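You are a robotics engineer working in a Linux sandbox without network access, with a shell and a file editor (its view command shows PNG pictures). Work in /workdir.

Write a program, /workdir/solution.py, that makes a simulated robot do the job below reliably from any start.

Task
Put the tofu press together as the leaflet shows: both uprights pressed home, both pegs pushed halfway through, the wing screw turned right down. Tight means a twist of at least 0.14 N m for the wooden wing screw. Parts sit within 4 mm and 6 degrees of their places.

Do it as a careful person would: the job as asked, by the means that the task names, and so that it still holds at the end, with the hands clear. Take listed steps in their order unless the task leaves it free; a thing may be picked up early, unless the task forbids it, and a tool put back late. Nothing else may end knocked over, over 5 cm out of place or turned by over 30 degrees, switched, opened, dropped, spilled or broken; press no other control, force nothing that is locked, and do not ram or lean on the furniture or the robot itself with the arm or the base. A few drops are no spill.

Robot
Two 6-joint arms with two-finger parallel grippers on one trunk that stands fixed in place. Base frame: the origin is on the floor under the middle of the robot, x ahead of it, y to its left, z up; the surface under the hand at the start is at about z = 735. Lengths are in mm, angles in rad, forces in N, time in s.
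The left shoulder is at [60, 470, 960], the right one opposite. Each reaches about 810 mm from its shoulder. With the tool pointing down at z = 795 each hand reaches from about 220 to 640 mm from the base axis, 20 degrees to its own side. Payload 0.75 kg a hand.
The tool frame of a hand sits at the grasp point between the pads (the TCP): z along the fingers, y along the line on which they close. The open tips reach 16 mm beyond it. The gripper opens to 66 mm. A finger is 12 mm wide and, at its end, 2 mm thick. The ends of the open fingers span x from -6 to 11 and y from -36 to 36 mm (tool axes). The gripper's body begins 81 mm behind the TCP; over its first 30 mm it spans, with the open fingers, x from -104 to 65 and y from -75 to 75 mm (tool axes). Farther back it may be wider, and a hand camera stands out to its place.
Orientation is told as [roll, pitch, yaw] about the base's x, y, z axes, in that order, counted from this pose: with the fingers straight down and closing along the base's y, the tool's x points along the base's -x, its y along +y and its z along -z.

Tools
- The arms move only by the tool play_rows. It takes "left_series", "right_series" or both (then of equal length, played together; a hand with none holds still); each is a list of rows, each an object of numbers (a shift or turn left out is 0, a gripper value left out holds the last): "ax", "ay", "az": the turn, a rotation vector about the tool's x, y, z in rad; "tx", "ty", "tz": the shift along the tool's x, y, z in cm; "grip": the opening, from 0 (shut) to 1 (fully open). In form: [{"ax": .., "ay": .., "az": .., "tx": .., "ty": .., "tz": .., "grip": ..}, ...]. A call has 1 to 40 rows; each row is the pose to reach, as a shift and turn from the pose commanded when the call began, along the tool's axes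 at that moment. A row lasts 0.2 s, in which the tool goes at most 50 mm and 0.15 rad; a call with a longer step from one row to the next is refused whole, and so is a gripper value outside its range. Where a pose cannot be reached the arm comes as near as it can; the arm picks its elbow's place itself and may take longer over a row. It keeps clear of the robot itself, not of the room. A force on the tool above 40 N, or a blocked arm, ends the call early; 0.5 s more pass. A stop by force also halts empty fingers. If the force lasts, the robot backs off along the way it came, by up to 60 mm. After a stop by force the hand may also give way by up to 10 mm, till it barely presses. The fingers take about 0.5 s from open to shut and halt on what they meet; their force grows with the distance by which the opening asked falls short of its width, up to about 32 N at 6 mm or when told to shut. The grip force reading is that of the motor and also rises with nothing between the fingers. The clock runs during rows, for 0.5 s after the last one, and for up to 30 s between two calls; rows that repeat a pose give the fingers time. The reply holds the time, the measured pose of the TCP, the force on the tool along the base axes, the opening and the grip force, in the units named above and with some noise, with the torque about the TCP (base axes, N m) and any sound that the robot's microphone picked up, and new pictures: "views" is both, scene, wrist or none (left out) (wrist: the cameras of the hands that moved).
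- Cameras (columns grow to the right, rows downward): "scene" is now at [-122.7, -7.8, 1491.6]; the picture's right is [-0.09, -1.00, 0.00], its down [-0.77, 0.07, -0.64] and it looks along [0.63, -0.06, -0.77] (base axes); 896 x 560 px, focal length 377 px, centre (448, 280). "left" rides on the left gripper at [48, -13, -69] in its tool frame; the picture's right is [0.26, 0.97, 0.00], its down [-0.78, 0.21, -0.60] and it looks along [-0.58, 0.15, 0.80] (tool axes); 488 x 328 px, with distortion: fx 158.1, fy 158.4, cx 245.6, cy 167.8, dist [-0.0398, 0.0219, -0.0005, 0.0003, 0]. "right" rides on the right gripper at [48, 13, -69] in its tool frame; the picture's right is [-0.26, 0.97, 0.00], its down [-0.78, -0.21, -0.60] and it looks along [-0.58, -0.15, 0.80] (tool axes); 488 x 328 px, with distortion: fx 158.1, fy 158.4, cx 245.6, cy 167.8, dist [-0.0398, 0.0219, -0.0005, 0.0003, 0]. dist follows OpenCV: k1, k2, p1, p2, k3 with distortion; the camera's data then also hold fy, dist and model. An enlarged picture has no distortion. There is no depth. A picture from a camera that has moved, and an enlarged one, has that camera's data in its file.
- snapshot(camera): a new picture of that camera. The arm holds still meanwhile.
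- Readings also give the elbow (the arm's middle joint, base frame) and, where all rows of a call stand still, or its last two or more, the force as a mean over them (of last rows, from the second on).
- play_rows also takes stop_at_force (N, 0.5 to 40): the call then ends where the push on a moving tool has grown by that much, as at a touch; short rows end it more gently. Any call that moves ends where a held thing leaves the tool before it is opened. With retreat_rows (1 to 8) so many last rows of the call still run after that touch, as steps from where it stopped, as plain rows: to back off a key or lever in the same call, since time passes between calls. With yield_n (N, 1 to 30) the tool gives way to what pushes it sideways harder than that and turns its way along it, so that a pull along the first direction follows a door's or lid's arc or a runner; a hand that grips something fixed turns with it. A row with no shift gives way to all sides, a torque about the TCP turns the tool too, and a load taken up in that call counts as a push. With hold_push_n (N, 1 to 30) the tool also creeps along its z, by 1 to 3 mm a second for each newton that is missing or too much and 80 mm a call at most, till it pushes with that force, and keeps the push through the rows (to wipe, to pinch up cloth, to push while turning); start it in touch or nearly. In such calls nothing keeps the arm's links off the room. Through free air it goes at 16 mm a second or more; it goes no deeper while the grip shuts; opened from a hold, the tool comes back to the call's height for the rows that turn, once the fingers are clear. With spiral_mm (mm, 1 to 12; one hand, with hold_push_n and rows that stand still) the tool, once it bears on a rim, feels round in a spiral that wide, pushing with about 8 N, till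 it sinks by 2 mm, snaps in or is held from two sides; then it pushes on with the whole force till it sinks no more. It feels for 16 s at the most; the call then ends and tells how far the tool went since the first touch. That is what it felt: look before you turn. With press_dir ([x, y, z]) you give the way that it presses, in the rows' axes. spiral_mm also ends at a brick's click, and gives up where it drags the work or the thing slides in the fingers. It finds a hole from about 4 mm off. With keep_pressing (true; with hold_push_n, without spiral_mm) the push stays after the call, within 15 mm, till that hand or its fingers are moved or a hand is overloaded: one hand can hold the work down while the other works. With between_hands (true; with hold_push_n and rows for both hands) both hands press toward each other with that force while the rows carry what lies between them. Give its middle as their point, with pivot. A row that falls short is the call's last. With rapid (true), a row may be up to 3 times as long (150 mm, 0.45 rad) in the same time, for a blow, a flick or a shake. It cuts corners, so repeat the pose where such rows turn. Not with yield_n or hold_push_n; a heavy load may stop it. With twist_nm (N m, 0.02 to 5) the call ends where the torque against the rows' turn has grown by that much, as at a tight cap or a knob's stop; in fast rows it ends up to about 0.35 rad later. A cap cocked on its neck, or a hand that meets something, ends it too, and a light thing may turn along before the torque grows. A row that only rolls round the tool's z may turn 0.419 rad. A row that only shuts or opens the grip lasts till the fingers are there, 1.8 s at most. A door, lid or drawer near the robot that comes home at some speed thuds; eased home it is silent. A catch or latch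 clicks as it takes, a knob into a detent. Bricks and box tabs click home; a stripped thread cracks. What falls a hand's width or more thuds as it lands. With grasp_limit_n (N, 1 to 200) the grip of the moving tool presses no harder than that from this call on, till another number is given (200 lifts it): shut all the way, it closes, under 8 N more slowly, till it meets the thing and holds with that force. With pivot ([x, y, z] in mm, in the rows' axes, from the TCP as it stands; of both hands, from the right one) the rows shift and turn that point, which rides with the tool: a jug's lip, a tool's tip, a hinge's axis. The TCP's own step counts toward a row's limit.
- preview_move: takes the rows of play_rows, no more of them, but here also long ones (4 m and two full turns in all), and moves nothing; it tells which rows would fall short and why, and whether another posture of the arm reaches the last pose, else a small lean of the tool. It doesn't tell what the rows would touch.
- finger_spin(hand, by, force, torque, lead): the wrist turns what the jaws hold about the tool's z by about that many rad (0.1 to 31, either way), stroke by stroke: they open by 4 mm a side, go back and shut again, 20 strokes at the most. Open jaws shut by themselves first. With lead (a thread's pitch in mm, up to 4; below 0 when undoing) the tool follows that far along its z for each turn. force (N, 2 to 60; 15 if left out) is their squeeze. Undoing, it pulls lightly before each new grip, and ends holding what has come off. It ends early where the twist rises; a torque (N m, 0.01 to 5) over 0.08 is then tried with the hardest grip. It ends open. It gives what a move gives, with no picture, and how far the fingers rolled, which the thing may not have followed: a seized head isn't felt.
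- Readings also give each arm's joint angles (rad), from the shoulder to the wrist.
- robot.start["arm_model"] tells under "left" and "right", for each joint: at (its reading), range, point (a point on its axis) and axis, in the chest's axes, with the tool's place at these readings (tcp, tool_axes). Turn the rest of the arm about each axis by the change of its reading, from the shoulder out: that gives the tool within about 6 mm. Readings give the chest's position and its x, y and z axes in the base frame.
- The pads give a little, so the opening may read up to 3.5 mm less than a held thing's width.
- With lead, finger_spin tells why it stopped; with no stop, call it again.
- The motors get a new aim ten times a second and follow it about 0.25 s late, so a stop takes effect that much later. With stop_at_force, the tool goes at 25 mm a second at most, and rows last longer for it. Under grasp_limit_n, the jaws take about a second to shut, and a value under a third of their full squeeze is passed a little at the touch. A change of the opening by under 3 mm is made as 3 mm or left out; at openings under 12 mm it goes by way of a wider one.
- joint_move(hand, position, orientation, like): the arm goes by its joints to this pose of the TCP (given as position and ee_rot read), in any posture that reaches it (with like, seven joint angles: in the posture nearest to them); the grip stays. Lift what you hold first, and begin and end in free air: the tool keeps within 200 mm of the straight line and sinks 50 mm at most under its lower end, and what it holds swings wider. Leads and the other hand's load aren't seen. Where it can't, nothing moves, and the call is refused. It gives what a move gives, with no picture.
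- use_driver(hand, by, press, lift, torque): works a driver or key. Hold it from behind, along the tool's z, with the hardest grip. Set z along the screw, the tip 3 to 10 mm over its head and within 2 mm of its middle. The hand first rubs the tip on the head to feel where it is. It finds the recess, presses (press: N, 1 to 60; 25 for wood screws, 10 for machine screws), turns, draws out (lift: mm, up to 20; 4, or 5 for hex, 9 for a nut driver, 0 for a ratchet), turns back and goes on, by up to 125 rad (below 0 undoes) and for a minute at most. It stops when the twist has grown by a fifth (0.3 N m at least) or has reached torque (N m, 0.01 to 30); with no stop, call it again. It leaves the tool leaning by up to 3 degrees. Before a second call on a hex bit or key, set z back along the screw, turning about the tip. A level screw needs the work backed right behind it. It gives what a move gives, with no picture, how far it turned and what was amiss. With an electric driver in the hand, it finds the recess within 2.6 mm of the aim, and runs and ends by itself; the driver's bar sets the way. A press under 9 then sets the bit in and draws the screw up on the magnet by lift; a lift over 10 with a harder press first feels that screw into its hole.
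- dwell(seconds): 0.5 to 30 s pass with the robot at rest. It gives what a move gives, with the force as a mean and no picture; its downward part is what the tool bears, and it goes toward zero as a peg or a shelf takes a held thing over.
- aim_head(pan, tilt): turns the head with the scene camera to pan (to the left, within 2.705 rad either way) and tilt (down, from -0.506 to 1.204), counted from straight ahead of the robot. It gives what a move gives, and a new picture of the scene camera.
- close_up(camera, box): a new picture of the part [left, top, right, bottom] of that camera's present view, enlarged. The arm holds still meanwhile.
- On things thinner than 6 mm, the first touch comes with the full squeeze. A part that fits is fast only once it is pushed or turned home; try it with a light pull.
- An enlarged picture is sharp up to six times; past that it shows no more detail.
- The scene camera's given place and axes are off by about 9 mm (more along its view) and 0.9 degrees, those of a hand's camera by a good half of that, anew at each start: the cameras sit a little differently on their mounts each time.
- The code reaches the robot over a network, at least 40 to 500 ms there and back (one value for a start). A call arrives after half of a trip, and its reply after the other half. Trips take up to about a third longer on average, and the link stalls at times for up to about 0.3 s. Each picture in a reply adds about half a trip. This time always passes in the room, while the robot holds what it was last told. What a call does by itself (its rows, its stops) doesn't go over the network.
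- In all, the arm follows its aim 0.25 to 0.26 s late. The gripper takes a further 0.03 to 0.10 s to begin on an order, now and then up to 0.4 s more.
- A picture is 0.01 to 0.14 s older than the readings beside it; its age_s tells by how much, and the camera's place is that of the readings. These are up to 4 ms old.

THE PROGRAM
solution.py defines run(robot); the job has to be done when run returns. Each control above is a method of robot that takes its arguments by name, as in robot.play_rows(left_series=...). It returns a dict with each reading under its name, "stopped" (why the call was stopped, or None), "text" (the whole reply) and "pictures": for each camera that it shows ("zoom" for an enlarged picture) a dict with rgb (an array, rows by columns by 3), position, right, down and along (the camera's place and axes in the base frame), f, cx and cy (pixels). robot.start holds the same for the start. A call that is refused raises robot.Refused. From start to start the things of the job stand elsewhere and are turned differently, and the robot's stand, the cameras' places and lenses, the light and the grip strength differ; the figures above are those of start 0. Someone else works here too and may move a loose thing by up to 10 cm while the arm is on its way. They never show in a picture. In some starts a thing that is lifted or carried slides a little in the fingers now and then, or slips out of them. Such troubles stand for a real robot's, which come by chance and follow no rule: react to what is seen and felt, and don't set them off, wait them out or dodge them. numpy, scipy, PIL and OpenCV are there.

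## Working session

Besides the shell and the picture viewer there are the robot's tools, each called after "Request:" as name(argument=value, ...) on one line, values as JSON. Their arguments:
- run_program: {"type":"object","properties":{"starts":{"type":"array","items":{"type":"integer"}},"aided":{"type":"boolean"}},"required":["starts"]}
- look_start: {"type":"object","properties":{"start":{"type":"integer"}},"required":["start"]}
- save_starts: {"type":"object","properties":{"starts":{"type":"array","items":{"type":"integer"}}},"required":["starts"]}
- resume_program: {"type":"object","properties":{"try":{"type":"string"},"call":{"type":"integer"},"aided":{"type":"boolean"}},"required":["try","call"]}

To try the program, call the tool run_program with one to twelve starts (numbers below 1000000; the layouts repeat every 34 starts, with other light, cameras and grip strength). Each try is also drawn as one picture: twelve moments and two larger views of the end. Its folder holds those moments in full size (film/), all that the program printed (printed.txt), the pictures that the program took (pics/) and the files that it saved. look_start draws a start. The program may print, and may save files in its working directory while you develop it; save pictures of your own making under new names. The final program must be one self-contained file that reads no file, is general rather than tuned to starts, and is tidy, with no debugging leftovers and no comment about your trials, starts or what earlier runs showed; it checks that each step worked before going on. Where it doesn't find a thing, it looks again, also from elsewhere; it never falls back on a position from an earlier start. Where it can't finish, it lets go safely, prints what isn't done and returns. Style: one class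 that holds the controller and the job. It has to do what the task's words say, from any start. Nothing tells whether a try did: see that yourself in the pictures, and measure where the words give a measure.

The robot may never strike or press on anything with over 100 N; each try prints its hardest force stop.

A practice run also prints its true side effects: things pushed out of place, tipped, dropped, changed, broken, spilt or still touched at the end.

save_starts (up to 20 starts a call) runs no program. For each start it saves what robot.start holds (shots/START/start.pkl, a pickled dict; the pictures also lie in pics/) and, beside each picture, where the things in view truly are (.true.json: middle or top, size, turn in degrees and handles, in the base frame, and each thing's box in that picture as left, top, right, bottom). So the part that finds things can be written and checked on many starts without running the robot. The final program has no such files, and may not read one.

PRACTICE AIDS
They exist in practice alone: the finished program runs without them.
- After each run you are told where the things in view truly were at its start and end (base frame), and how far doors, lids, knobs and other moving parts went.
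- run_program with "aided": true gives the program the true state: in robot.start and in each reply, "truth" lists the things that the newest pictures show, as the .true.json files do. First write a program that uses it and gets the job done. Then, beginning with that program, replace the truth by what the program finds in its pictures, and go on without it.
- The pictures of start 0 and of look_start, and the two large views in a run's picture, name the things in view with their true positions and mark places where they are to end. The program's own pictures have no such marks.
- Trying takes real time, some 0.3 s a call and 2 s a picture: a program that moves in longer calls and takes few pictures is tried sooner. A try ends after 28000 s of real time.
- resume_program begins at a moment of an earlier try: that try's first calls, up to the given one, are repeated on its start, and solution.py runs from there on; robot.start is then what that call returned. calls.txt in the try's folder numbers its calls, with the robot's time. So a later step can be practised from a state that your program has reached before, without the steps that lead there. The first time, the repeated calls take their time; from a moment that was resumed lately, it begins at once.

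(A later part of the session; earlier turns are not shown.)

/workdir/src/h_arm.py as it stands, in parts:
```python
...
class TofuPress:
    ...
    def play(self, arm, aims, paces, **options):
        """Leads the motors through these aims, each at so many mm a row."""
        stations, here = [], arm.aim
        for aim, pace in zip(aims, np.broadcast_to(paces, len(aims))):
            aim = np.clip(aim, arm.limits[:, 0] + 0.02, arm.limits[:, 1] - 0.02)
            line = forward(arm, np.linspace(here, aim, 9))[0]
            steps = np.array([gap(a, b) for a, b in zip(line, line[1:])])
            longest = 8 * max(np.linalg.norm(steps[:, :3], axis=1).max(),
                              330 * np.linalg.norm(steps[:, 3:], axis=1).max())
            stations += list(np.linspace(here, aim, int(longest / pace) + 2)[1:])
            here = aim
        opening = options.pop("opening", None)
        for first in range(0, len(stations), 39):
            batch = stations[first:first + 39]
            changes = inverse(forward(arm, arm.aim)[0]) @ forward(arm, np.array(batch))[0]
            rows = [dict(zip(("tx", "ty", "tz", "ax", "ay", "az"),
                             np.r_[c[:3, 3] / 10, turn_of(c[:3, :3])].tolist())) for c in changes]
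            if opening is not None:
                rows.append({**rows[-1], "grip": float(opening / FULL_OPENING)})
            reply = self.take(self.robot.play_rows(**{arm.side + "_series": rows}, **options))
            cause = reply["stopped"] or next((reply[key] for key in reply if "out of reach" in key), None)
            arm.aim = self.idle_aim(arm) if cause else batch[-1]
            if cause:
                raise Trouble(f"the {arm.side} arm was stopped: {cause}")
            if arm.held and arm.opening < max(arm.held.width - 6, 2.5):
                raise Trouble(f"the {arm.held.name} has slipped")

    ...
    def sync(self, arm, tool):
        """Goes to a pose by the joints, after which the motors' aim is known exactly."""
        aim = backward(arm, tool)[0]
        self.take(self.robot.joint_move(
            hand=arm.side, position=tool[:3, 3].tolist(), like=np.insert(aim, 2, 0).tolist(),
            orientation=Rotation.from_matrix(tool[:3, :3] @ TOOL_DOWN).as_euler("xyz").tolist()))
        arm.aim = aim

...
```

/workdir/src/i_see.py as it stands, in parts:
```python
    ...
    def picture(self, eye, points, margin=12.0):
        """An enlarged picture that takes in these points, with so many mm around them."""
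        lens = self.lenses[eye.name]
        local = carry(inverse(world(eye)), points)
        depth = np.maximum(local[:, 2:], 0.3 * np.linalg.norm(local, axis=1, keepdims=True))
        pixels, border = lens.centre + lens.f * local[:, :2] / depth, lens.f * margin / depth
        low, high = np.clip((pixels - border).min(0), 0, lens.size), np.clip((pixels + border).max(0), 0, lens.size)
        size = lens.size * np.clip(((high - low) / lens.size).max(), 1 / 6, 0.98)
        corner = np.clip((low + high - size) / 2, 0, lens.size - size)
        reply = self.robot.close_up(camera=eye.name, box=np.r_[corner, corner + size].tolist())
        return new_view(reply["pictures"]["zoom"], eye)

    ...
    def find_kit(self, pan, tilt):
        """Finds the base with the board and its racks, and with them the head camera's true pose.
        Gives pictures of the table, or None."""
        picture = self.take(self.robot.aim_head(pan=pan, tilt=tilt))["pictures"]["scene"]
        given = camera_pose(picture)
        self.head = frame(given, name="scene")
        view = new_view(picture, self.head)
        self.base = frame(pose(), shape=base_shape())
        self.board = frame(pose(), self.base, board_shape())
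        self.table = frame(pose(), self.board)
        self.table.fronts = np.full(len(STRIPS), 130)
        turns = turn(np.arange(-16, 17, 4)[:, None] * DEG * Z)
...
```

View /workdir/runs/048_start285/film.png

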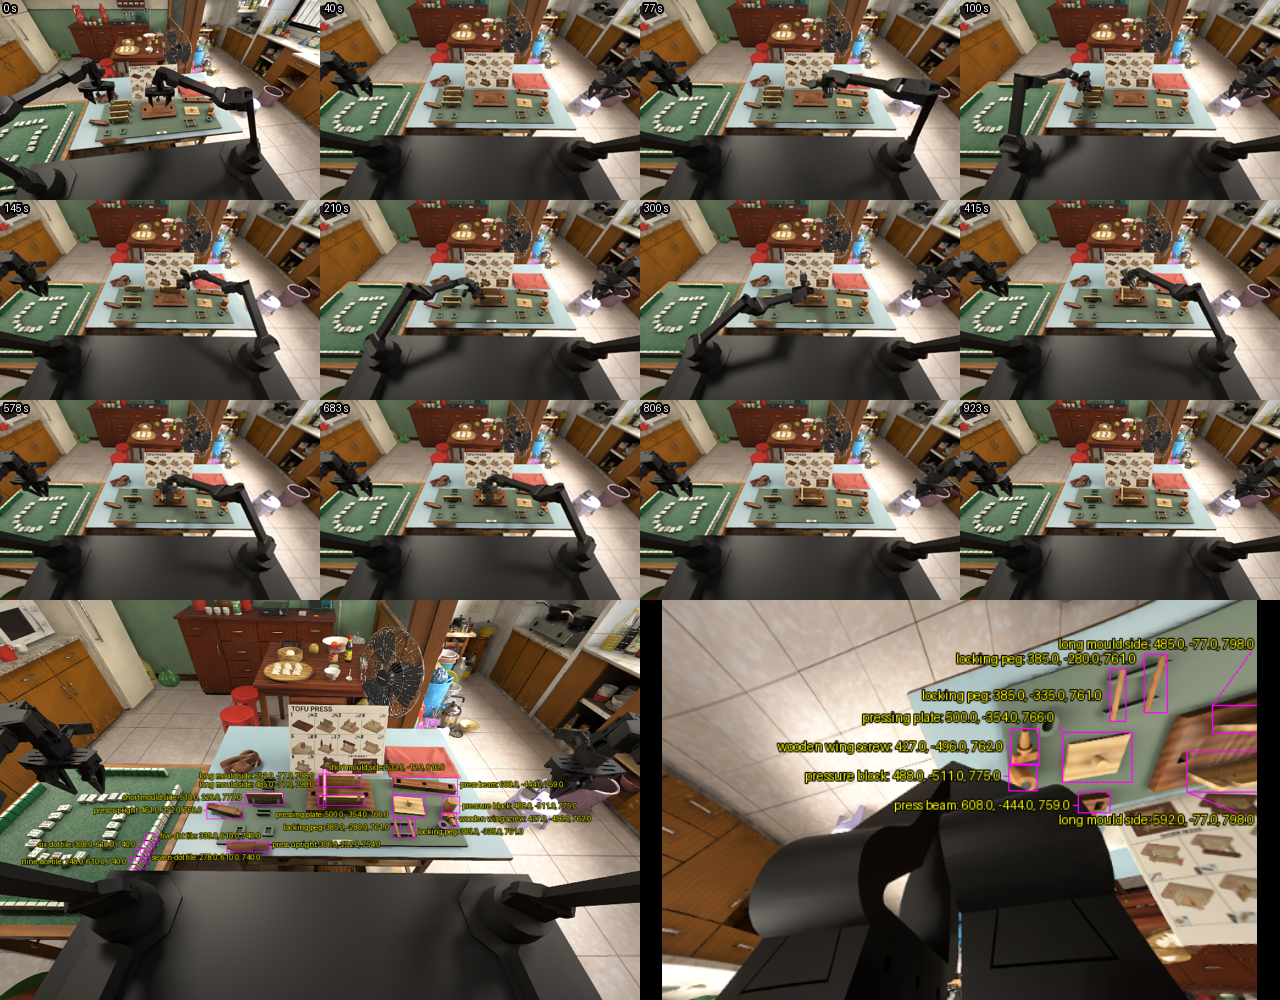

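```bash
cd /workdir && cat v.py; awk '{printf "%s:%s:%s ",$1,$2,$4} END{print ""}' runs/048_start285/calls.txt | sed 's/play_rows/P/g;s/close_up/c/g;s/joint_move/J/g;s/aim_head/h/g' | cut -c1-3800; ls runs/048_start285/pics | grep png | head -110 | tr '\n' ' '
```

```text
import sys,cv2,numpy as np,glob
run=glob.glob('/workdir/runs/'+sys.argv[1]+'*')[0];ims=[]
for a in sys.argv[2:]:
    f=f'{run}/looks/{int(a):04d}.jpg' if a.isdigit() else glob.glob(f'{run}/{a}*')[0];i=cv2.imread(f);s=min(1,1600/i.shape[1]);ims.append(cv2.resize(i,None,fx=s,fy=s,interpolation=cv2.INTER_AREA))
w=max(i.shape[1] for i in ims);cv2.imwrite('/workdir/m.png',np.vstack([cv2.copyMakeBorder(i,0,2,0,w-i.shape[1],0) for i in ims]))
1:3.7:J 2:6.3:J 3:7.6:h 4:8.7:c 5:9.1:c 6:11.3:c 7:15.4:c 8:19.4:c 9:27.3:c 10:34.8:c 11:36.2:c 12:40.2:c 13:42.5:P 14:42.6:c 15:48.4:P 16:48.6:c 17:49.7:c 18:53.8:P 19:54.0:c 20:59.1:P 21:59.3:c 22:65.3:P 23:66.2:J 24:67.4:P 25:67.6:c 26:72.0:P 27:72.1:c 28:73.1:c 29:77.3:P 30:77.7:c 31:82.7:P 32:82.9:c 33:87.5:P 34:88.4:J 35:89.8:P 36:94.9:P 37:95.1:c 38:95.4:c 39:97.8:P 40:99.5:P 41:99.7:c 42:100.0:c 43:102.5:P 44:103.7:P 45:106.5:P 46:106.6:c 47:106.9:c 48:113.2:P 49:114.4:P 50:119.5:P 51:119.7:c 52:120.0:c 53:120.2:c 54:122.8:P 55:123.0:c 56:123.2:c 57:123.5:c 58:126.0:P 59:127.3:P 60:129.0:P 61:132.1:P 62:137.7:P 63:138.6:J 64:141.9:P 65:142.1:c 66:142.3:c 67:145.4:P 68:147.1:P 69:147.3:c 70:147.6:c 71:149.5:P 72:151.2:P 73:152.9:P 74:154.6:P 75:156.3:P 76:157.7:P 77:158.9:P 78:160.2:P 79:161.6:P 80:162.9:P 81:163.1:c 82:163.4:c 83:165.3:P 84:168.5:P 85:168.7:c 86:169.0:c 87:174.3:P 88:175.2:J 89:180.2:P 90:180.4:c 91:180.9:c 92:183.4:P 93:185.1:P 94:185.2:c 95:185.5:c 96:188.0:P 97:189.3:P 98:192.0:P 99:192.2:c 100:192.4:c 101:199.1:P 102:199.3:c 103:199.5:c 104:202.1:P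 105:203.8:P 106:204.0:c 107:204.2:c 108:206.2:P 109:208.0:P 110:209.7:P 111:211.5:P 112:213.2:P 113:215.1:P 114:216.8:P 115:218.3:P 116:219.6:P 117:220.9:P 118:221.1:c 119:221.3:c 120:223.1:P 121:226.3:P 122:226.5:c 123:226.7:c 124:234.5:P 125:234.7:c 126:235.0:c 127:237.3:P 128:237.5:c 129:237.8:c 130:240.2:P 131:241.9:P 132:243.2:P 133:245.9:P 134:246.1:c 135:246.4:c 136:255.7:P 137:257.4:P 138:257.6:c 139:257.9:c 140:260.4:P 141:262.1:P 142:262.3:c 143:262.6:c 144:264.7:P 145:266.4:P 146:268.1:P 147:269.8:P 148:271.5:P 149:273.3:P 150:275.1:P 151:276.5:P 152:277.8:P 153:278.0:c 154:278.2:c 155:280.2:P 156:281.6:P 157:282.9:P 158:284.5:P 159:284.6:c 160:284.9:c 161:287.9:P 162:289.9:P 163:291.8:P 164:293.7:P 165:295.6:P 166:297.5:P 167:299.4:P 168:299.6:c 169:299.9:c 170:304.6:P 171:311.1:P 172:312.9:P 173:314.6:P 174:316.3:P 175:318.0:P 176:319.7:P 177:321.4:P 178:322.7:P 179:324.0:P 180:325.7:P 181:327.4:P 182:329.1:P 183:330.7:P 184:332.0:P 185:333.5:P 186:335.0:P 187:336.5:P 188:338.2:P 189:339.9:P 190:341.6:P 191:343.3:P 192:345.0:P 193:345.2:c 194:345.4:c 195:348.7:P 196:351.9:P 197:352.1:c 198:352.3:c 199:353.4:c 200:353.7:c 201:362.8:P 202:363.7:J 203:364.9:P 204:371.1:P 205:371.3:c 206:371.5:c 207:374.2:P 208:375.9:P 209:377.7:P 210:379.4:P 211:381.7:P 212:381.9:c 213:382.1:c 214:384.2:P 215:385.9:P 216:386.0:c 217:386.3:c 218:389.8:P 219:391.7:P 220:393.6:P 221:395.9:P 222:398.4:P 223:398.6:c 224:398.9:c 225:401.1:P 226:402.8:P 227:403.0:c 228:403.3:c 229:406.6:P 230:408.3:P 231:410.0:P 232:411.7:P 233:414.6:P 234:414.8:c 235:415.1:c 236:422.1:P 237:423.0:J 238:423.2:c 239:423.5:c 240:432.9:c 241:433.8:c 242:435.8:P 243:441.9:P 244:442.0:c 245:442.3:c 246:444.4:P 247:446.3:P 248:447.8:P 249:450.6:P 250:450.8:c 251:451.0:c 252:453.2:P 253:454.9:P 254:455.1:c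 255:455.4:c 256:458.5:P 257:460.2:P 258:461.9:P 259:463.4:P 260:465.1:P 261:467.9:P 262:468.1:c 263:468.4:c 264:470.5:P 265:472.4:P 266:472.5:c 267:472.8:c 268:475.4:P 269:477.1:P 270:478.8:P 271:480.5:P 272:482.0:P 273:484.7:P 274:484.9:c 275:485.2:c 276:492.2:P 277:493.1:J 278:493.3:c 279:493.6:c 280:496.2:c 281:497.1:c 282:499.0:P 283:505.1:P 284:505.2:c 285:505.6:c 286:508.2:P 287:509.9:P 288:511.6:P 289:513.3:P 290:516.0:P 291:516.2:c 292:516.5:c 293:518.6:P 294:522.7:P 295:522.9:c 296:523.1:c 297:525.8:P 298:527.7:P 299:529.6:P 300:531.9:P 301:534.0:P 302:534.2:c 303:534.5:c 304:536.6:P 305:538.3:P 306:538.5:c 307:538.8:c 308:542.0:P 309:543.9:P 310:545.7:P 311:548.1:P 312:550.6:P 313:550.7:c 314:551.0:c 315:558.2:P 316:559.1:J 317:559.3:c 318:559.6:c 319:562.0:c 320:562.8:c 321:564.6:P 322:571.9:P 323:572.1:c 324:572.4:c 325:574.5:P 326:576.2:P 327:577.9:P 328:579.4:P 329:582.1:P 330:58
000_left.png 000_right.png 000_scene.png 004_scene.png 005_zoom.png 006_zoom.png 007_zoom.png 008_zoom.png 010_zoom.png 011_zoom.png 013_zoom.png 015_zoom.png 016_zoom.png 019_zoom.png 022_zoom.png 023_zoom.png 026_zoom.png 029_zoom.png 034_zoom.png 037_zoom.png 038_zoom.png 041_zoom.png 044_zoom.png 051_zoom.png 052_zoom.png 055_zoom.png 056_zoom.png 062_zoom.png 063_zoom.png 069_zoom.png 070_zoom.png 071_zoom.png 073_zoom.png 074_zoom.png 075_zoom.png 085_zoom.png 086_zoom.png 090_zoom.png 091_zoom.png 104_zoom.png 105_zoom.png 108_zoom.png 109_zoom.png 114_zoom.png 115_zoom.png 119_zoom.png 120_zoom.png 124_zoom.png 125_zoom.png 128_zoom.png 129_zoom.png 132_zoom.png 133_zoom.png 146_zoom.png 147_zoom.png 150_zoom.png 151_zoom.png 154_zoom.png 155_zoom.png 157_zoom.png 158_zoom.png 163_zoom.png 164_zoom.png 168_zoom.png 169_zoom.png 172_zoom.png 173_zoom.png 184_zoom.png 185_zoom.png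 191_zoom.png 192_zoom.png 200_zoom.png 202_zoom.png 228_zoom.png 229_zoom.png 233_zoom.png 234_zoom.png 235_zoom.png 236_zoom.png 242_zoom.png 243_zoom.png 249_zoom.png 250_zoom.png 253_zoom.png 254_zoom.png 261_zoom.png 262_zoom.png 265_zoom.png 266_zoom.png 273_zoom.png 274_zoom.png 277_zoom.png 278_zoom.png 279_zoom.png 280_zoom.png 284_zoom.png 285_zoom.png 290_zoom.png 291_zoom.png 294_zoom.png 295_zoom.png 303_zoom.png 304_zoom.png 307_zoom.png 308_zoom.png 315_zoom.png 316_zoom.png 320_zoom.png 321_zoom.png 322_zoom.png 
```

```bash
cd /workdir && sed -n 1,260p src/l_job.py
```

```text
    # ------------------------------------------------------------ taking and passing

    def reach(self, arm, tool, tolerance, tries):
        """Settles at a pose. It will do if the robot, to guard its body, halts the hand just short of it."""
        try:
            self.settle(arm, tool, tolerance, tries=tries, pace=10.0)
        except Trouble as trouble:
            miss = self.misplaced(arm, tool, [PAD])[0] @ tool[:3, :3]
            if "body" not in str(trouble) or length(miss / [6, 4, 8]) > 1:
                raise

    def close_on(self, arm, part, index, way=MANNERS[0], giver=None, again=False):
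        """Brings the hand to a grasp by sight and shuts it; again tells that it has just let go there."""
        kind, arms = part.kind, [arm] + [giver] * bool(giver)
        grasp, opening = kind.grasps[index] @ way.lean, opening_for(kind, way)[index]
        if abs(opening - arm.opening) > 3:
            self.grip(arm, opening)
        self.travel(arm, self.posture(arm, backed(world(part) @ grasp, 32 if again else 45)), 6.0 if again else 28.0)
        for back, leeway in ((0, 9),) if again else ((22, 14), (0, 5)):
            pad = carry(world(part) @ grasp, PAD)
            seen = self.look(arms, [part] * (not giver), self.outline(part, pad, 100))
            if seen.share(part) < 0.45 or length(carry(world(part) @ grasp, PAD) - pad) > leeway:
                raise Trouble(f"the {kind.name} is not where it was")
            self.reach(arm, backed(world(part) @ grasp, back), 2.0 if back else 1.0 + 0.3 * again, 2 if back else 4)
        lying = inverse(arm.tool.local) @ world(part)
        self.grip(arm, 0)
        if not -6 < arm.opening - kind.widths[index] < 3 + 30 * way.angle:
            self.grip(arm, opening)
            raise Trouble(f"the fingers missed the {kind.name}")
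        meant = pose(-PAD) @ inverse(kind.grasps[index])
        off = gap(np.eye(4), pose(-PAD) @ lying @ inverse(meant)) * [1, 0, 1, 0, 1, 0]
        part.width, part.widest, arm.held = kind.widths[index], opening_for(kind, manner(way.angle))[index], part
        if part.step and kind is self.kinds.screw:
            return
        part.local, part.parent = pose(PAD) @ nudge(np.eye(4), off) @ meant, arm.tool
        part.doubt = pivoting(part, PAD, (1.2, 0.7, 1.2), (1.5 + 0.4 * way.angle / DEG, 2.5, 1.5))

    def let_go(self, arm, back=45.0):
        """Opens the fingers as far as there is room, and draws them back."""
        part, arm.held = arm.held, None
        if part.parent is arm.tool:
            attach(part, self.base if part.step else None)
            part.doubt = np.linalg.inv(spread(1.5, 1.5))
        way = np.array([backed(arm.tool.local, d) for d in (0, 12, 25)])
        openings = np.minimum(arm.opening + 1 + np.array([RELEASE, 10, 14, 20]), part.widest)
        solids = self.obstacles(arm, [part])
        rooms = np.array([hand_room(way, opening, solids, 3.0).min() for opening in openings])
        self.play(arm, [self.idle_aim(arm)] * 3, 20, opening=openings[np.argmax(rooms + 0.02 * openings)])
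        line = [self.posture(arm, backed(way[0], d), arm.q) for d in (6, 12, 22, back)]
        self.follow(arm, line, (4.0, 4.0, 8.0, 12.0))

    def on_base(self, part):
        return self.over_base(world(part)[:3, 3])

    def holds_firmly(self, arm):
        """Whether the fingers meet the held part with their pads, and not only with their very tips."""
        pads = np.mgrid[-1:9:3, 0:1, -8:17:2].reshape(3, -1).T.astype(float)
        ends = carry(arm.tool.local, pads + np.multiply.outer((-1, 1), arm.opening / 2 * Y)[:, None])
        gaps = clearance(ends, 0, solids_of([arm.held])).mean(0)
        return gaps.min() < 2.0 and pads[gaps < gaps.min() + 0.8, 2].min() < (11 if arm.held.width > 9 else 13)

    def lift(self, arm, height):
        """Lifts what a hand has just taken, after drawing it out from under the trunk."""
        start, skin = arm.tool.local.copy(), carry(inverse(self.trunk.local), self.outline(arm.held))
        under = skin[skin[:, 0] < TRUNK_FRONT + 6]
        if len(under):
            rise = np.clip(TRUNK_BOTTOM - 2 - under[:, 2].max(), 2, 14) * Z
            self.slide(arm, shifted(start, rise))
            start = shifted(start, (TRUNK_FRONT + 14 - under[:, 0].min()) * X)
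            self.slide(arm, shifted(start, rise))
        self.slide(arm, shifted(start, height * Z))

    def pick(self, part, plan, step):
        arm, height = plan.arm, max(32.0, (step.entry + 10) * self.on_base(part))
        self.failures.append(world(part) @ part.kind.grasps[plan.index] @ plan.way.lean)
        self.close_on(arm, part, plan.index, plan.way)
        self.lift(arm, height)
        if self.look([arm], [], self.outline(part)).share(part) < 0.58 or not self.holds_firmly(arm):
            raise Trouble(f"the {part.name} does not sit in the fingers as it should")
        self.failures.pop()

    def pass_on(self, giver, step):
        """Passes the held part to the other hand or, failing that, lays it down. Tells who holds it."""
        part, taker = giver.held, self.other(giver)
        meeting = self.plan_meeting(giver, part, step)
        if meeting is None:
            self.lay_aside(giver, step)
            return None
        self.travel(giver, self.posture(giver, meeting.place @ inverse(part.local)))
        self.close_on(taker, part, meeting.index, giver=giver)
        self.let_go(giver)
        self.park(giver)
        return taker

    def take_up(self, step):
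        """Picks up the handiest part for this step, though first one that lies on the base."""
        options = [(self.plan_pick(part, step), part) for part in self.parts
                   if part.kind is step.kind and not part.step]
        options = [(plan.cost - 50 * self.on_base(part), plan, part) for plan, part in options]
        cost, plan, part = min(options, key=lambda option: option[0], default=(np.inf, None, None))
        if not np.isfinite(cost):
            for _, _, part in options:
                self.forget(part)
            raise Trouble(f"no {step.kind.name} is in sight that could be taken")
        self.park(self.other(plan.arm))
        self.pick(part, plan, step)
        return plan.arm if plan.direct else self.pass_on(plan.arm, step)

    def fetch(self, step):
        """Gets a part for this step into a hand that can set it in."""
        arm = next((arm for arm in self.arms if arm.held), None)
        for _ in range(6):
            if arm is None:
                arm = self.take_up(step)
            elif np.isfinite(self.plan_put(arm, step).cost):
                return arm
            else:
                arm = self.pass_on(arm, step)
        raise Trouble(f"no hand gets a good hold of the {step.kind.name}")

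    def lay_aside(self, arm, step):
        """Lays the held part on the board and lets go of it."""
        tool = self.plan_rest(arm, step)
        self.travel(arm, self.posture(arm, shifted(tool, 40 * Z)))
        self.slide(arm, tool, 5.0, free=False)
        self.let_go(arm)
        self.park(arm)

    # ------------------------------------------------------------ setting in

    def plan_put(self, arm, step):
        part = arm.held
        costs = self.put_costs(arm, part, step, inverse(part.local)[None], np.array([part.width]), 1.5)[0]
        twin, last = np.unravel_index(costs.argmin(), costs.shape)
        return Record(cost=costs.min(), twin=part.kind.twins[twin], last=step.lasts[last])

    def way_in(self, step):
        return self.base.local[:3, :3] @ step.way

    def misfit(self, part, step):
        """How far a part is short of home in the middle and where it lags most, how far to the side
        of its way, and by what angle askew."""
        here, way, goal = world(part), self.way_in(step), self.goal(step)
        off = min((gap(here, goal @ twin) for twin in part.kind.twins), key=lambda s: length(s[3:]))
        if len(part.kind.twins) > 2:
            off[3:] -= here[:3, 2] * (here[:3, 2] @ off[3:])
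        lags = np.cross(off[3:], self.leading(part, step) @ here[:3, :3].T) @ way
        return Record(out=off[:3] @ way, lag=off[:3] @ way + lags.max(), askew=length(off[3:]),
                      aside=length(off[:3] - way * (off[:3] @ way)))

    def leading(self, part, step):
        """The points of a part that go in first."""
        ahead = part.shape.skin @ (step.home[:3, :3].T @ step.way)
        return part.shape.skin[ahead > ahead.max() - 2]

    def tool_for(self, part, step, out, aside=np.zeros(3)):
        """The tool pose at which a held part is so many mm short of home."""
        return shifted(self.goal(step, out), aside) @ inverse(step.home) @ part.home @ inverse(part.local)

    def look_at(self, arms, part, step):
        """Looks at a part together with its place and its mates."""
        points = np.vstack([self.outline(part), carry(self.goal(step), part.shape.skin)])
        seen = self.look(arms, [part] + [mate.part for mate, _ in step.mates], points)
        if seen.share(part) < 0.4:
            raise Trouble(f"the {part.name} is not where it should be")
        if seen.seen(*self.built()) > 20 and seen.share(*self.built()) < 0.5:
            raise Trouble("the base is not where it was")
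        if self.turned_over(part, seen.views[-1]):
            raise Trouble("the block is upside down")
        return seen

    def line_up(self, arm, part, step, out, aside=np.zeros(3), tries=7):
        """Holds a part over its place, with its leading end well aligned; tells how far aside that is."""
        points, tool = carry(part.local, self.leading(part, step)), self.tool_for(part, step, out, aside)
        self.settle(arm, tool, step.play, points, self.way_in(step), tries, 6.0)
        return np.linalg.norm(np.cross(self.misplaced(arm, tool, points), self.way_in(step)), axis=1).max()

    def feed(self, arm, part, step, last, aside):
        """Leads a part on by short, light steps till it is there or goes no farther."""
        stalls, out, beyond = 0, self.misfit(part, step).out, 0.4 if step.kind is self.kinds.peg else 2.5
        while out > last + 0.6 and stalls < (4 if out > last + 1.8 else 1):
            ahead = max([gate for gate in step.gates if gate - 3 < out] + [last])
            stride = np.clip(out - ahead - 2, 3.5, 11.0) + 0.8 * stalls
            self.slide(arm, self.tool_for(part, step, max(out - stride, last - beyond), aside), 4.0, free=False)
            before, out = out, self.misfit(part, step).out
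            stalls = stalls + 1 if before - out < 0.6 else stalls * (before - out < 1.8)
        part.doubt = part.doubt + swinging(part, 0.8, 1.2)
        self.base.doubt = self.base.doubt + sliding(0.8)
        for mate, _ in step.mates:
            mate.part.doubt = mate.part.doubt + np.linalg.inv(spread(0.3, 0.5))

    def put(self, arm, step):
        """Sets the held part in, as far as it goes without force, and looks after each gate. Where it
        has caught, it is lifted a little and tried again slightly to one side."""
        part, plan = arm.held, self.plan_put(arm, step)
        part.home = step.home @ plan.twin
        self.travel(arm, self.posture(arm, self.tool_for(part, step, step.entry + 22, step.clear)))
        part.doubt = part.doubt + swinging(part, 1.0, 1.5)
        for out, aside, tries in ((7, step.clear, 2), (3, np.zeros(3), 7)):
            expected = self.tool_for(part, step, step.entry + out)
            self.look_at([arm], part, step)
            change = gap(expected, self.tool_for(part, step, step.entry + out))
            if length(change[:3]) + 60 * length(change[3:]) > 16:
                raise Trouble(f"the {part.name} or its place has shifted")
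            miss = self.line_up(arm, part, step, step.entry + out, aside, tries)
        if miss > 4:
            raise Trouble(f"the {part.name} cannot be lined up with its place")
        way, misses, stood, step.begun = self.way_in(step), 0, self.base.local[:3, 3].copy(), True
        stages = [gate - 7 for gate in step.gates if gate - 7 > plan.last + 4] + [plan.last]
        while stages:
            self.feed(arm, part, step, stages[0], aside)
            self.look_at([arm], part, step)
            lag = self.misfit(part, step).lag
            gate = min([gate for gate in step.gates if gate > lag - 8], default=step.entry)
            if lag < stages[0] + 3.2 or lag < step.gates[-1] - 8:
                stages.pop(0)
                continue
            misses += 1
            if misses > 8 or length(self.base.local[:3, 3] - stood) > 8:
                raise Trouble(f"the {part.name} does not go in")
            aside = 0.55 * np.sqrt(misses - 1) * turn(2.4 * misses * way) @ np.cross(way, Y)
            self.slide(arm, shifted(arm.tool.local, -(gate + 4 - self.misfit(part, step).out) * way), 5.0)
            self.line_up(arm, part, step, gate + 3, aside)
        part.step, step.part = step, part

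    def follow_fall(self, arm, step):
        """Finds a part that was let go of above its place: it may have dropped home, or have stuck."""
        part, out = step.part, self.misfit(step.part, step).out
        points = np.vstack([self.outline(part), carry(self.goal(step), part.shape.skin)])
        views = [self.picture(eye, points) for eye in (arm.eye, self.head)]
        starts = [inverse(self.base.local) @ self.goal(step, share * out) @ inverse(step.home) @ part.home
                  for share in (0, 0.5, 1)]
        self.best_match(views, part, starts, np.linalg.inv(spread(np.array([1.0, 1.0, 2.0]), 2.0)))

    def centre(self, arm, step):
        """Draws the held block, and by its knob the plate, to the middle of the mould."""
        off = (self.in_kit(step.home[:3, 3]) - world(step.part)[:3, 3]) * [1, 1, 0]
        if length(off) > 2.2:
            self.settle(arm, shifted(arm.tool.local, off + Z), 0.7, loose=Z, tries=3, pace=4.0)
            for mate, _ in step.mates:
                mate.part.doubt = mate.part.doubt + sliding(1.5, 1.0)

    def press(self, arm, step, point, most):
        """Pushes down on an upright, harder and harder till it snaps home or the fingers slide."""
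        start = arm.tool.local.copy()
        for force in range(8, most + 1, 3):
            if self.snapped() or start[2, 3] - arm.tool.local[2, 3] > 6:
                break
            self.bear(arm, shifted(start, -1.0 * Z), point, -force * Z)
        self.base.doubt = self.base.doubt + sliding(1.0)

    def snapped(self):
        return any("snap" in line for line in self.sounds)

    def tamp(self, step):
        """Presses on a part's top with the shut fingertips, toward the end that stands higher."""
        part, lag = step.part, max(self.misfit(step.part, step).lag, 0)
        heights = part.shape.skin @ step.home[2, :3]
        top = part.shape.skin[heights > heights.max() - 0.5]
```

```bash
cd /workdir && sed -n 260,345p src/l_job.py; sed -n 200,231p src/j_plan.py; sed -n 40,75p src/c_parts.py
```

```text
        top = part.shape.skin[heights > heights.max() - 0.5]
        middle = (top.min(0) + top.max(0)) / 2
        spot = middle + 0.5 * (top[np.argmax(top @ world(part)[2, :3])] - middle) * (np.ptp(top, axis=0) > 60)
        arm, tool_at = self.plan_touch(part, carry(world(part), spot) + np.outer((25, 0, -lag), Z))
        self.park(self.other(arm))
        self.grip(arm, 0)
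        self.travel(arm, self.posture(arm, tool_at(carry(world(part), spot) + 25 * Z)))
        self.look_at([arm], part, step)
        point = carry(world(part), spot)
        self.settle(arm, tool_at(point + 4 * Z), 1.0, tries=3)
        for depth in np.arange(1, lag + 6, 3):
            self.slide(arm, tool_at(point - depth * Z), 3.0, free=False)
            if length(arm.tool.local[:3, 3] - tool_at(point - depth * Z)[:3, 3]) > 4:
                break
        if step.kind is self.kinds.upright:
            self.press(arm, step, point, 32)
        self.slide(arm, tool_at(point + 30 * Z))
        part.doubt = part.doubt + np.linalg.inv(spread(np.array([0.5, 0.5, 1 + lag / 2]), 2.0))
        return arm

    def bedded(self, step, out):
        """A peg's pose on the base as it lies in its hole, tipped by its weight if its middle is outside."""
        tip = -2.7 * DEG * np.sign(out) * (abs(out) > 14)
        drop = 0.6 + abs(tip) * (abs(out) - 12)
        return nudge(inverse(self.base.local) @ self.goal(step, out), np.r_[-drop * Z, tip * Y])

    def bed_in(self, step):
        """Finds in a picture how far a peg is in its hole."""
        part, outs = step.part, (self.misfit(step.part, step).out, 26, 13, 0, -13)
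        starts, doubt = [self.bedded(step, out) for out in outs], self.wandering(part, 5, 1)
        part.local, part.doubt = starts[0], doubt
        seen = self.look([], [part], np.vstack([carry(self.goal(step, out), part.shape.skin) for out in outs]))
        if seen.share(part) < 0.85:
            self.best_match(seen.views, part, [part.local] + starts, doubt)

    def push_through(self, step):
        """Takes a peg anew by a free end, lifts it to the middle of its hole and leads it on till it stands
        out equally on both sides."""
        part, kind = step.part, step.kind
        at = world(part) @ kind.grasps
        there = pose(self.misfit(part, step).out * self.way_in(step)) @ at
        tools = np.stack([at, backed(at, 18), backed(at, 40), there, backed(there, 30)], 1)
        solids = self.obstacles(without=[part])
        costs = np.array([self.run_costs(arm, tools, kind.openings[:, None], solids) for arm in self.arms])
        if not np.isfinite(costs.min()):
            self.forget(part)
            raise Trouble(f"the {step.name} is out of reach")
        side, index = np.unravel_index(costs.argmin(), costs.shape)
        arm = self.arms[side]
        self.park(self.other(arm))
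        self.close_on(arm, part, index)
        out, middle = self.misfit(part, step).out, [part.local[:3, 3]]
        self.base.doubt = self.base.doubt + sliding(0.1 * abs(out))
        if out > 10:
            self.settle(arm, self.goal(step, out) @ inverse(part.local), 0.5, middle, self.way_in(step), 3, 4.0)
        self.settle(arm, self.goal(step) @ inverse(part.local), 1.0, tries=3, pace=4.0)
        self.let_go(arm)
        return arm

    # ------------------------------------------------------------ the wing screw

    PITCH = 5.0

    def wound(self, step, angle):
        """The screw's pose once it has been turned in by a further angle."""
        out = self.misfit(step.part, step).out - self.PITCH * angle / (2 * np.pi)
        return pose(self.goal(step, out)[:3, 3], turn((heading(world(step.part)) - angle) * Z))

    def rethread(self, step, angle, doubt):
        """Takes the screw to have turned by an angle, give or take so many degrees."""
        part = step.part
        part.local, part.parent = inverse(self.base.local) @ self.wound(step, angle), self.base
        rise = np.hypot(np.sqrt(part.doubt[2, 2]), 0.3 * abs(angle))
        part.doubt = np.linalg.inv(spread(np.array([0.3, 0.3, rise]), np.array([0.3, 0.3, doubt])))

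    def skewed(self, grasps, angle):
        """Grasps of the screw with the hand set an angle ahead of its wing."""
        return pose(axes=turn(-angle * Z)) @ grasps

    def plan_stroke(self, step, arm, wings, ahead):
        """Which of these grasps turns the screw farthest with ease, and how far."""
        kind, angles = step.kind, np.linspace(0, np.pi, 37)
        tools = np.array([self.wound(step, angle) for angle in angles]) @ self.skewed(kind.grasps[wings, None], ahead)
        runs = np.stack([tools[:, 1:], tools[:, :-1], backed(tools[:, 1:], 30), backed(tools[:, :-1], 40)], 2)
        openings = kind.openings[wings, None, None] + 30 * ahead
        costs = self.run_costs(arm, runs, openings, self.obstacles(without=[step.part]))
        grasp, best = part.local, (np.inf, None)
        for k in np.argsort(costs)[:25]:
            if best[0] > costs[k] + 0.5 * self.RELAY_COST:
                part.local = inverse(arm.tool.local) @ places[some[k]]
                best = min(best, (costs[k] + min(self.plan_pick(part, step).cost, 50), some[k]))
        part.local = grasp
        return tools[best[1]]

    def lay_out_steps(self):
        """The leaflet's steps. Home is the part's pose in kit axes and way the way it goes in. It has
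        to pass gates, so many mm short of home, with some play; it may be let go of at any of lasts.
        Before the first gate it is kept clear of its way by so much, to get over an edge."""
        kinds = self.kinds

        def step(name, kind, place, gates, play, axes=None, way=-Z, mates=(), lasts=(0,), clear=0 * Z):
            self.steps.append(Record(name=name, kind=kind, home=pose(place, axes), gates=gates, entry=gates[0],
                                     play=play, way=way, mates=mates, lasts=lasts, clear=clear, part=None,
                                     begun=False, done=False))
            return self.steps[-1]

        longs = [step(name + " long side", kinds.long, (k * GROOVE_X, 0, 27), [6], 0.5)
                 for name, k in (("far", 1), ("near", -1))]
        sides = (("left", 1), ("right", -1))
        for name, k in sides:
            step(name + " short side", kinds.short, (0, k * NOTCH_Y, 30), [60, 30], 0.5, turn(np.pi * unit(X + Y)),
                 mates=[(side, (side.home[0, 3], k * NOTCH_Y, 45)) for side in longs], lasts=(0, 9, 18))
        plate = step("plate", kinds.plate, (0, 0, 19), [60], 1.0, lasts=(0, 6, 12, 20))
        step("block", kinds.block, (0, 0, 38), [50, 28], 0.8, mates=[(plate, (0, 0, 30))])
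        posts = [step(name + " upright", kinds.upright, (0, k * POST_Y, 53), [18], 0.5) for name, k in sides]
        beam = step("beam", kinds.beam, (0, 0, 88), [48], 0.7,
                    mates=[(post, post.home[:3, 3] + 65 * Z) for post in posts])
        for (name, k), post in zip(sides, posts):


def base_shape():
    s = new_shape()
    add_box(s, (-85, -135, BOARD_TOP), (85, 135, 0), 3, ends=(0.2, 1))
    for k in (-1, 1):
        add_slot(s, (GROOVE_X * k, 0, 0), (5.3, 85.6), weight=0.5)
        add_slot(s, (0, POST_Y * k, 0), (12.3, 9.3), weight=2)
    return finished(s)


def side_shape(half, height, notch, floor, holes, rows):
    """A mould side: thickness along x, length along y, its notches open toward +z."""
    s = new_shape()
    low, high = -height / 2, height / 2
    cuts = [notch + 5.4, notch - 5.4, -notch + 5.4, -notch - 5.4]
    outline = [(-half, low), (half, low), (half, high)]
    for a, b in (cuts[:2], cuts[2:]):
        outline += [(a, high), (a, floor), (b, floor), (b, high)]
    add_prism(s, outline + [(-half, high)], -5, 5, 0.0, SIDE_AXES)
    add_solid(s, (-5, -half, low), (5, half, floor))
    for a, b in ((cuts[0], half), (cuts[2], cuts[1]), (-half, cuts[3])):
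        add_solid(s, (-5, a, low), (5, b, high))
    for y in holes:
        for z in rows:
            for k in (-1, 1):
                add_circle(s, (5 * k, y, z), k * X, 2, hole=True, weight=0.4)
    return finished(s)


def plate_shape():
    s = new_shape()
    add_box(s, (-43, -58, -19), (43, 58, -9.3), 0.9, ends=(0.5, 1))
    add_rod(s, 10.8, -9.3, 19, 1.0, ends=(0, 0.5), weight=0.6)
    return finished(s)
```

```bash
cd /workdir && cat > mont.py <<'EOF'
import sys,cv2,numpy as np,glob
run=glob.glob('/workdir/runs/'+sys.argv[1]+'*')[0];cols=int(sys.argv[2]);ims=[]
W=1600//cols
for a in sys.argv[3:]:
    f=glob.glob(f'{run}/pics/{int(a):03d}_*.png')[0];i=cv2.imread(f);s=min(W/i.shape[1],W*0.75/i.shape[0]);i=cv2.resize(i,None,fx=s,fy=s,interpolation=cv2.INTER_AREA if s<1 else cv2.INTER_CUBIC)
    o=np.zeros((int(W*0.75)+1,W+1,3),np.uint8);o[:i.shape[0],:i.shape[1]]=i;cv2.putText(o,a,(4,20),0,0.7,(0,255,255),2);ims.append(o)
while len(ims)%cols: ims.append(ims[0]*0)
cv2.imwrite('/workdir/m.png',np.vstack([np.hstack(ims[i:i+cols]) for i in range(0,len(ims),cols)]))
EOF
python3 mont.py 048_start285 3 108 109 114 115 157 158 168 169 172 173 184 185; grep -c . runs/048_start285/calls.txt; cat runs/048_start285/pics/108_zoom.json | head -c 600
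```

```text
516
{"position": [574.7, -245.8, 860.3], "right": [-0.9751, 0.1277, 0.1811], "down": [0.1937, 0.0934, 0.9767], "along": [0.1078, 0.9874, -0.1158], "f": 312.0, "cx": 286.2, "cy": 336.0, "age_s": 0.098}
```

View /workdir/m.png

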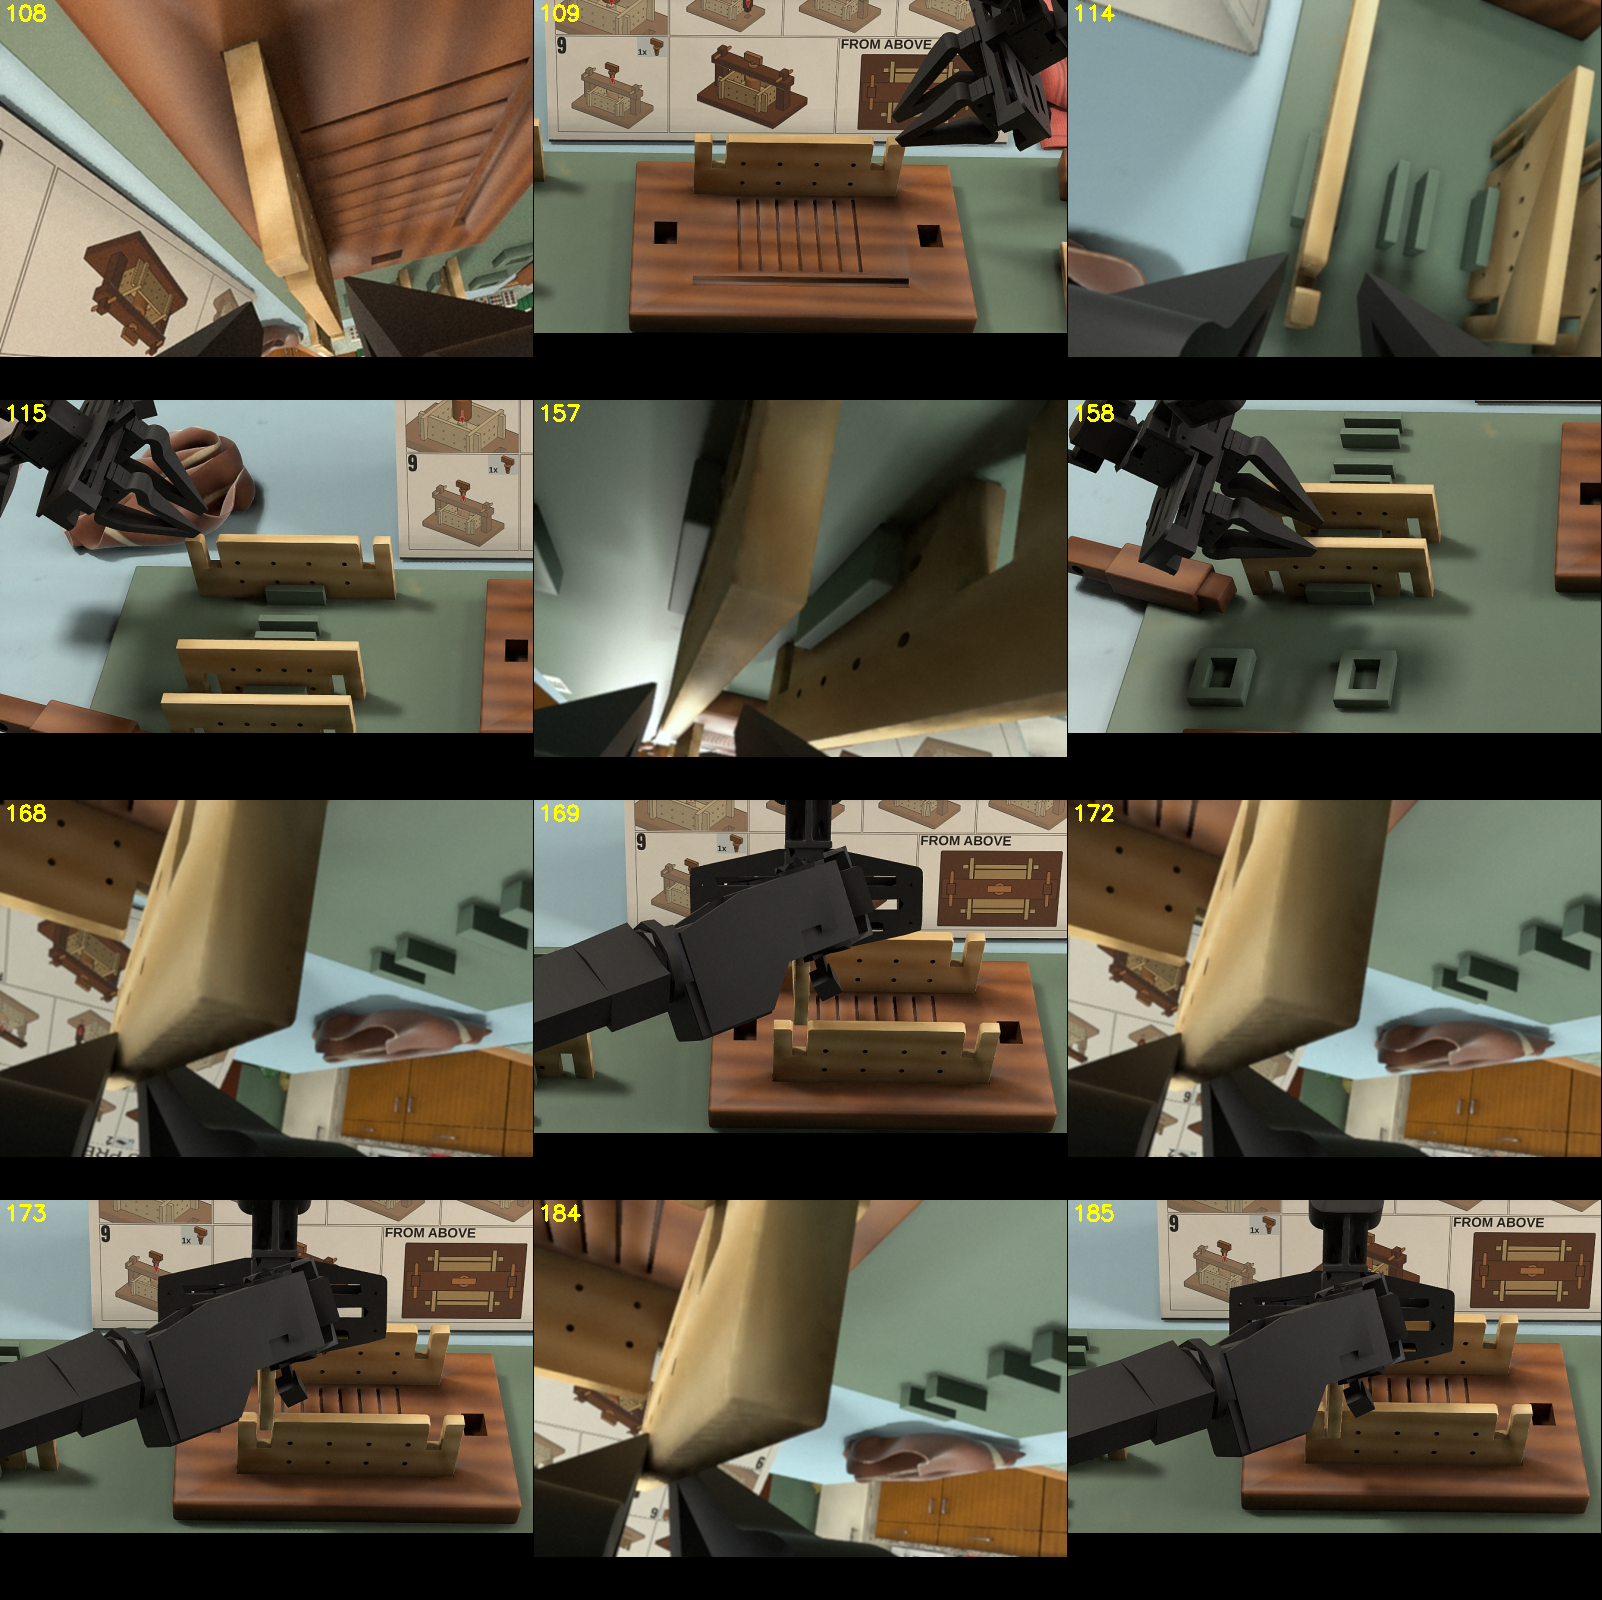

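```bash
cd /workdir && ls runs/048_start285/pics | grep png | tail -n +100 | tr '\n' ' ' | sed 's/_zoom.png//g' | cut -c1-900; python3 mont.py 048_start285 3 191 192 200 202 228 229 233 234 235 236 242 243
```

```text
294 295 303 304 307 308 315 316 320 321 322 323 326 327 333 334 338 339 345 346 349 350 357 358 361 362 363 364 367 368 375 376 379 380 385 386 389 390 391 395 396 397 398 403 404 405 406 409 413 414 420 421 424 425 426 427 430 431 438 439 442 443 444 445 448 449 456 457 460 461 469 470 473 474 483 484 487 488 489 490 493 494 500 501 505 506 507 510 511 512 513 518 519 520 521 524 528 529 534 535 538 539 547 548 551 552 562 563 566 567 568 569 
```

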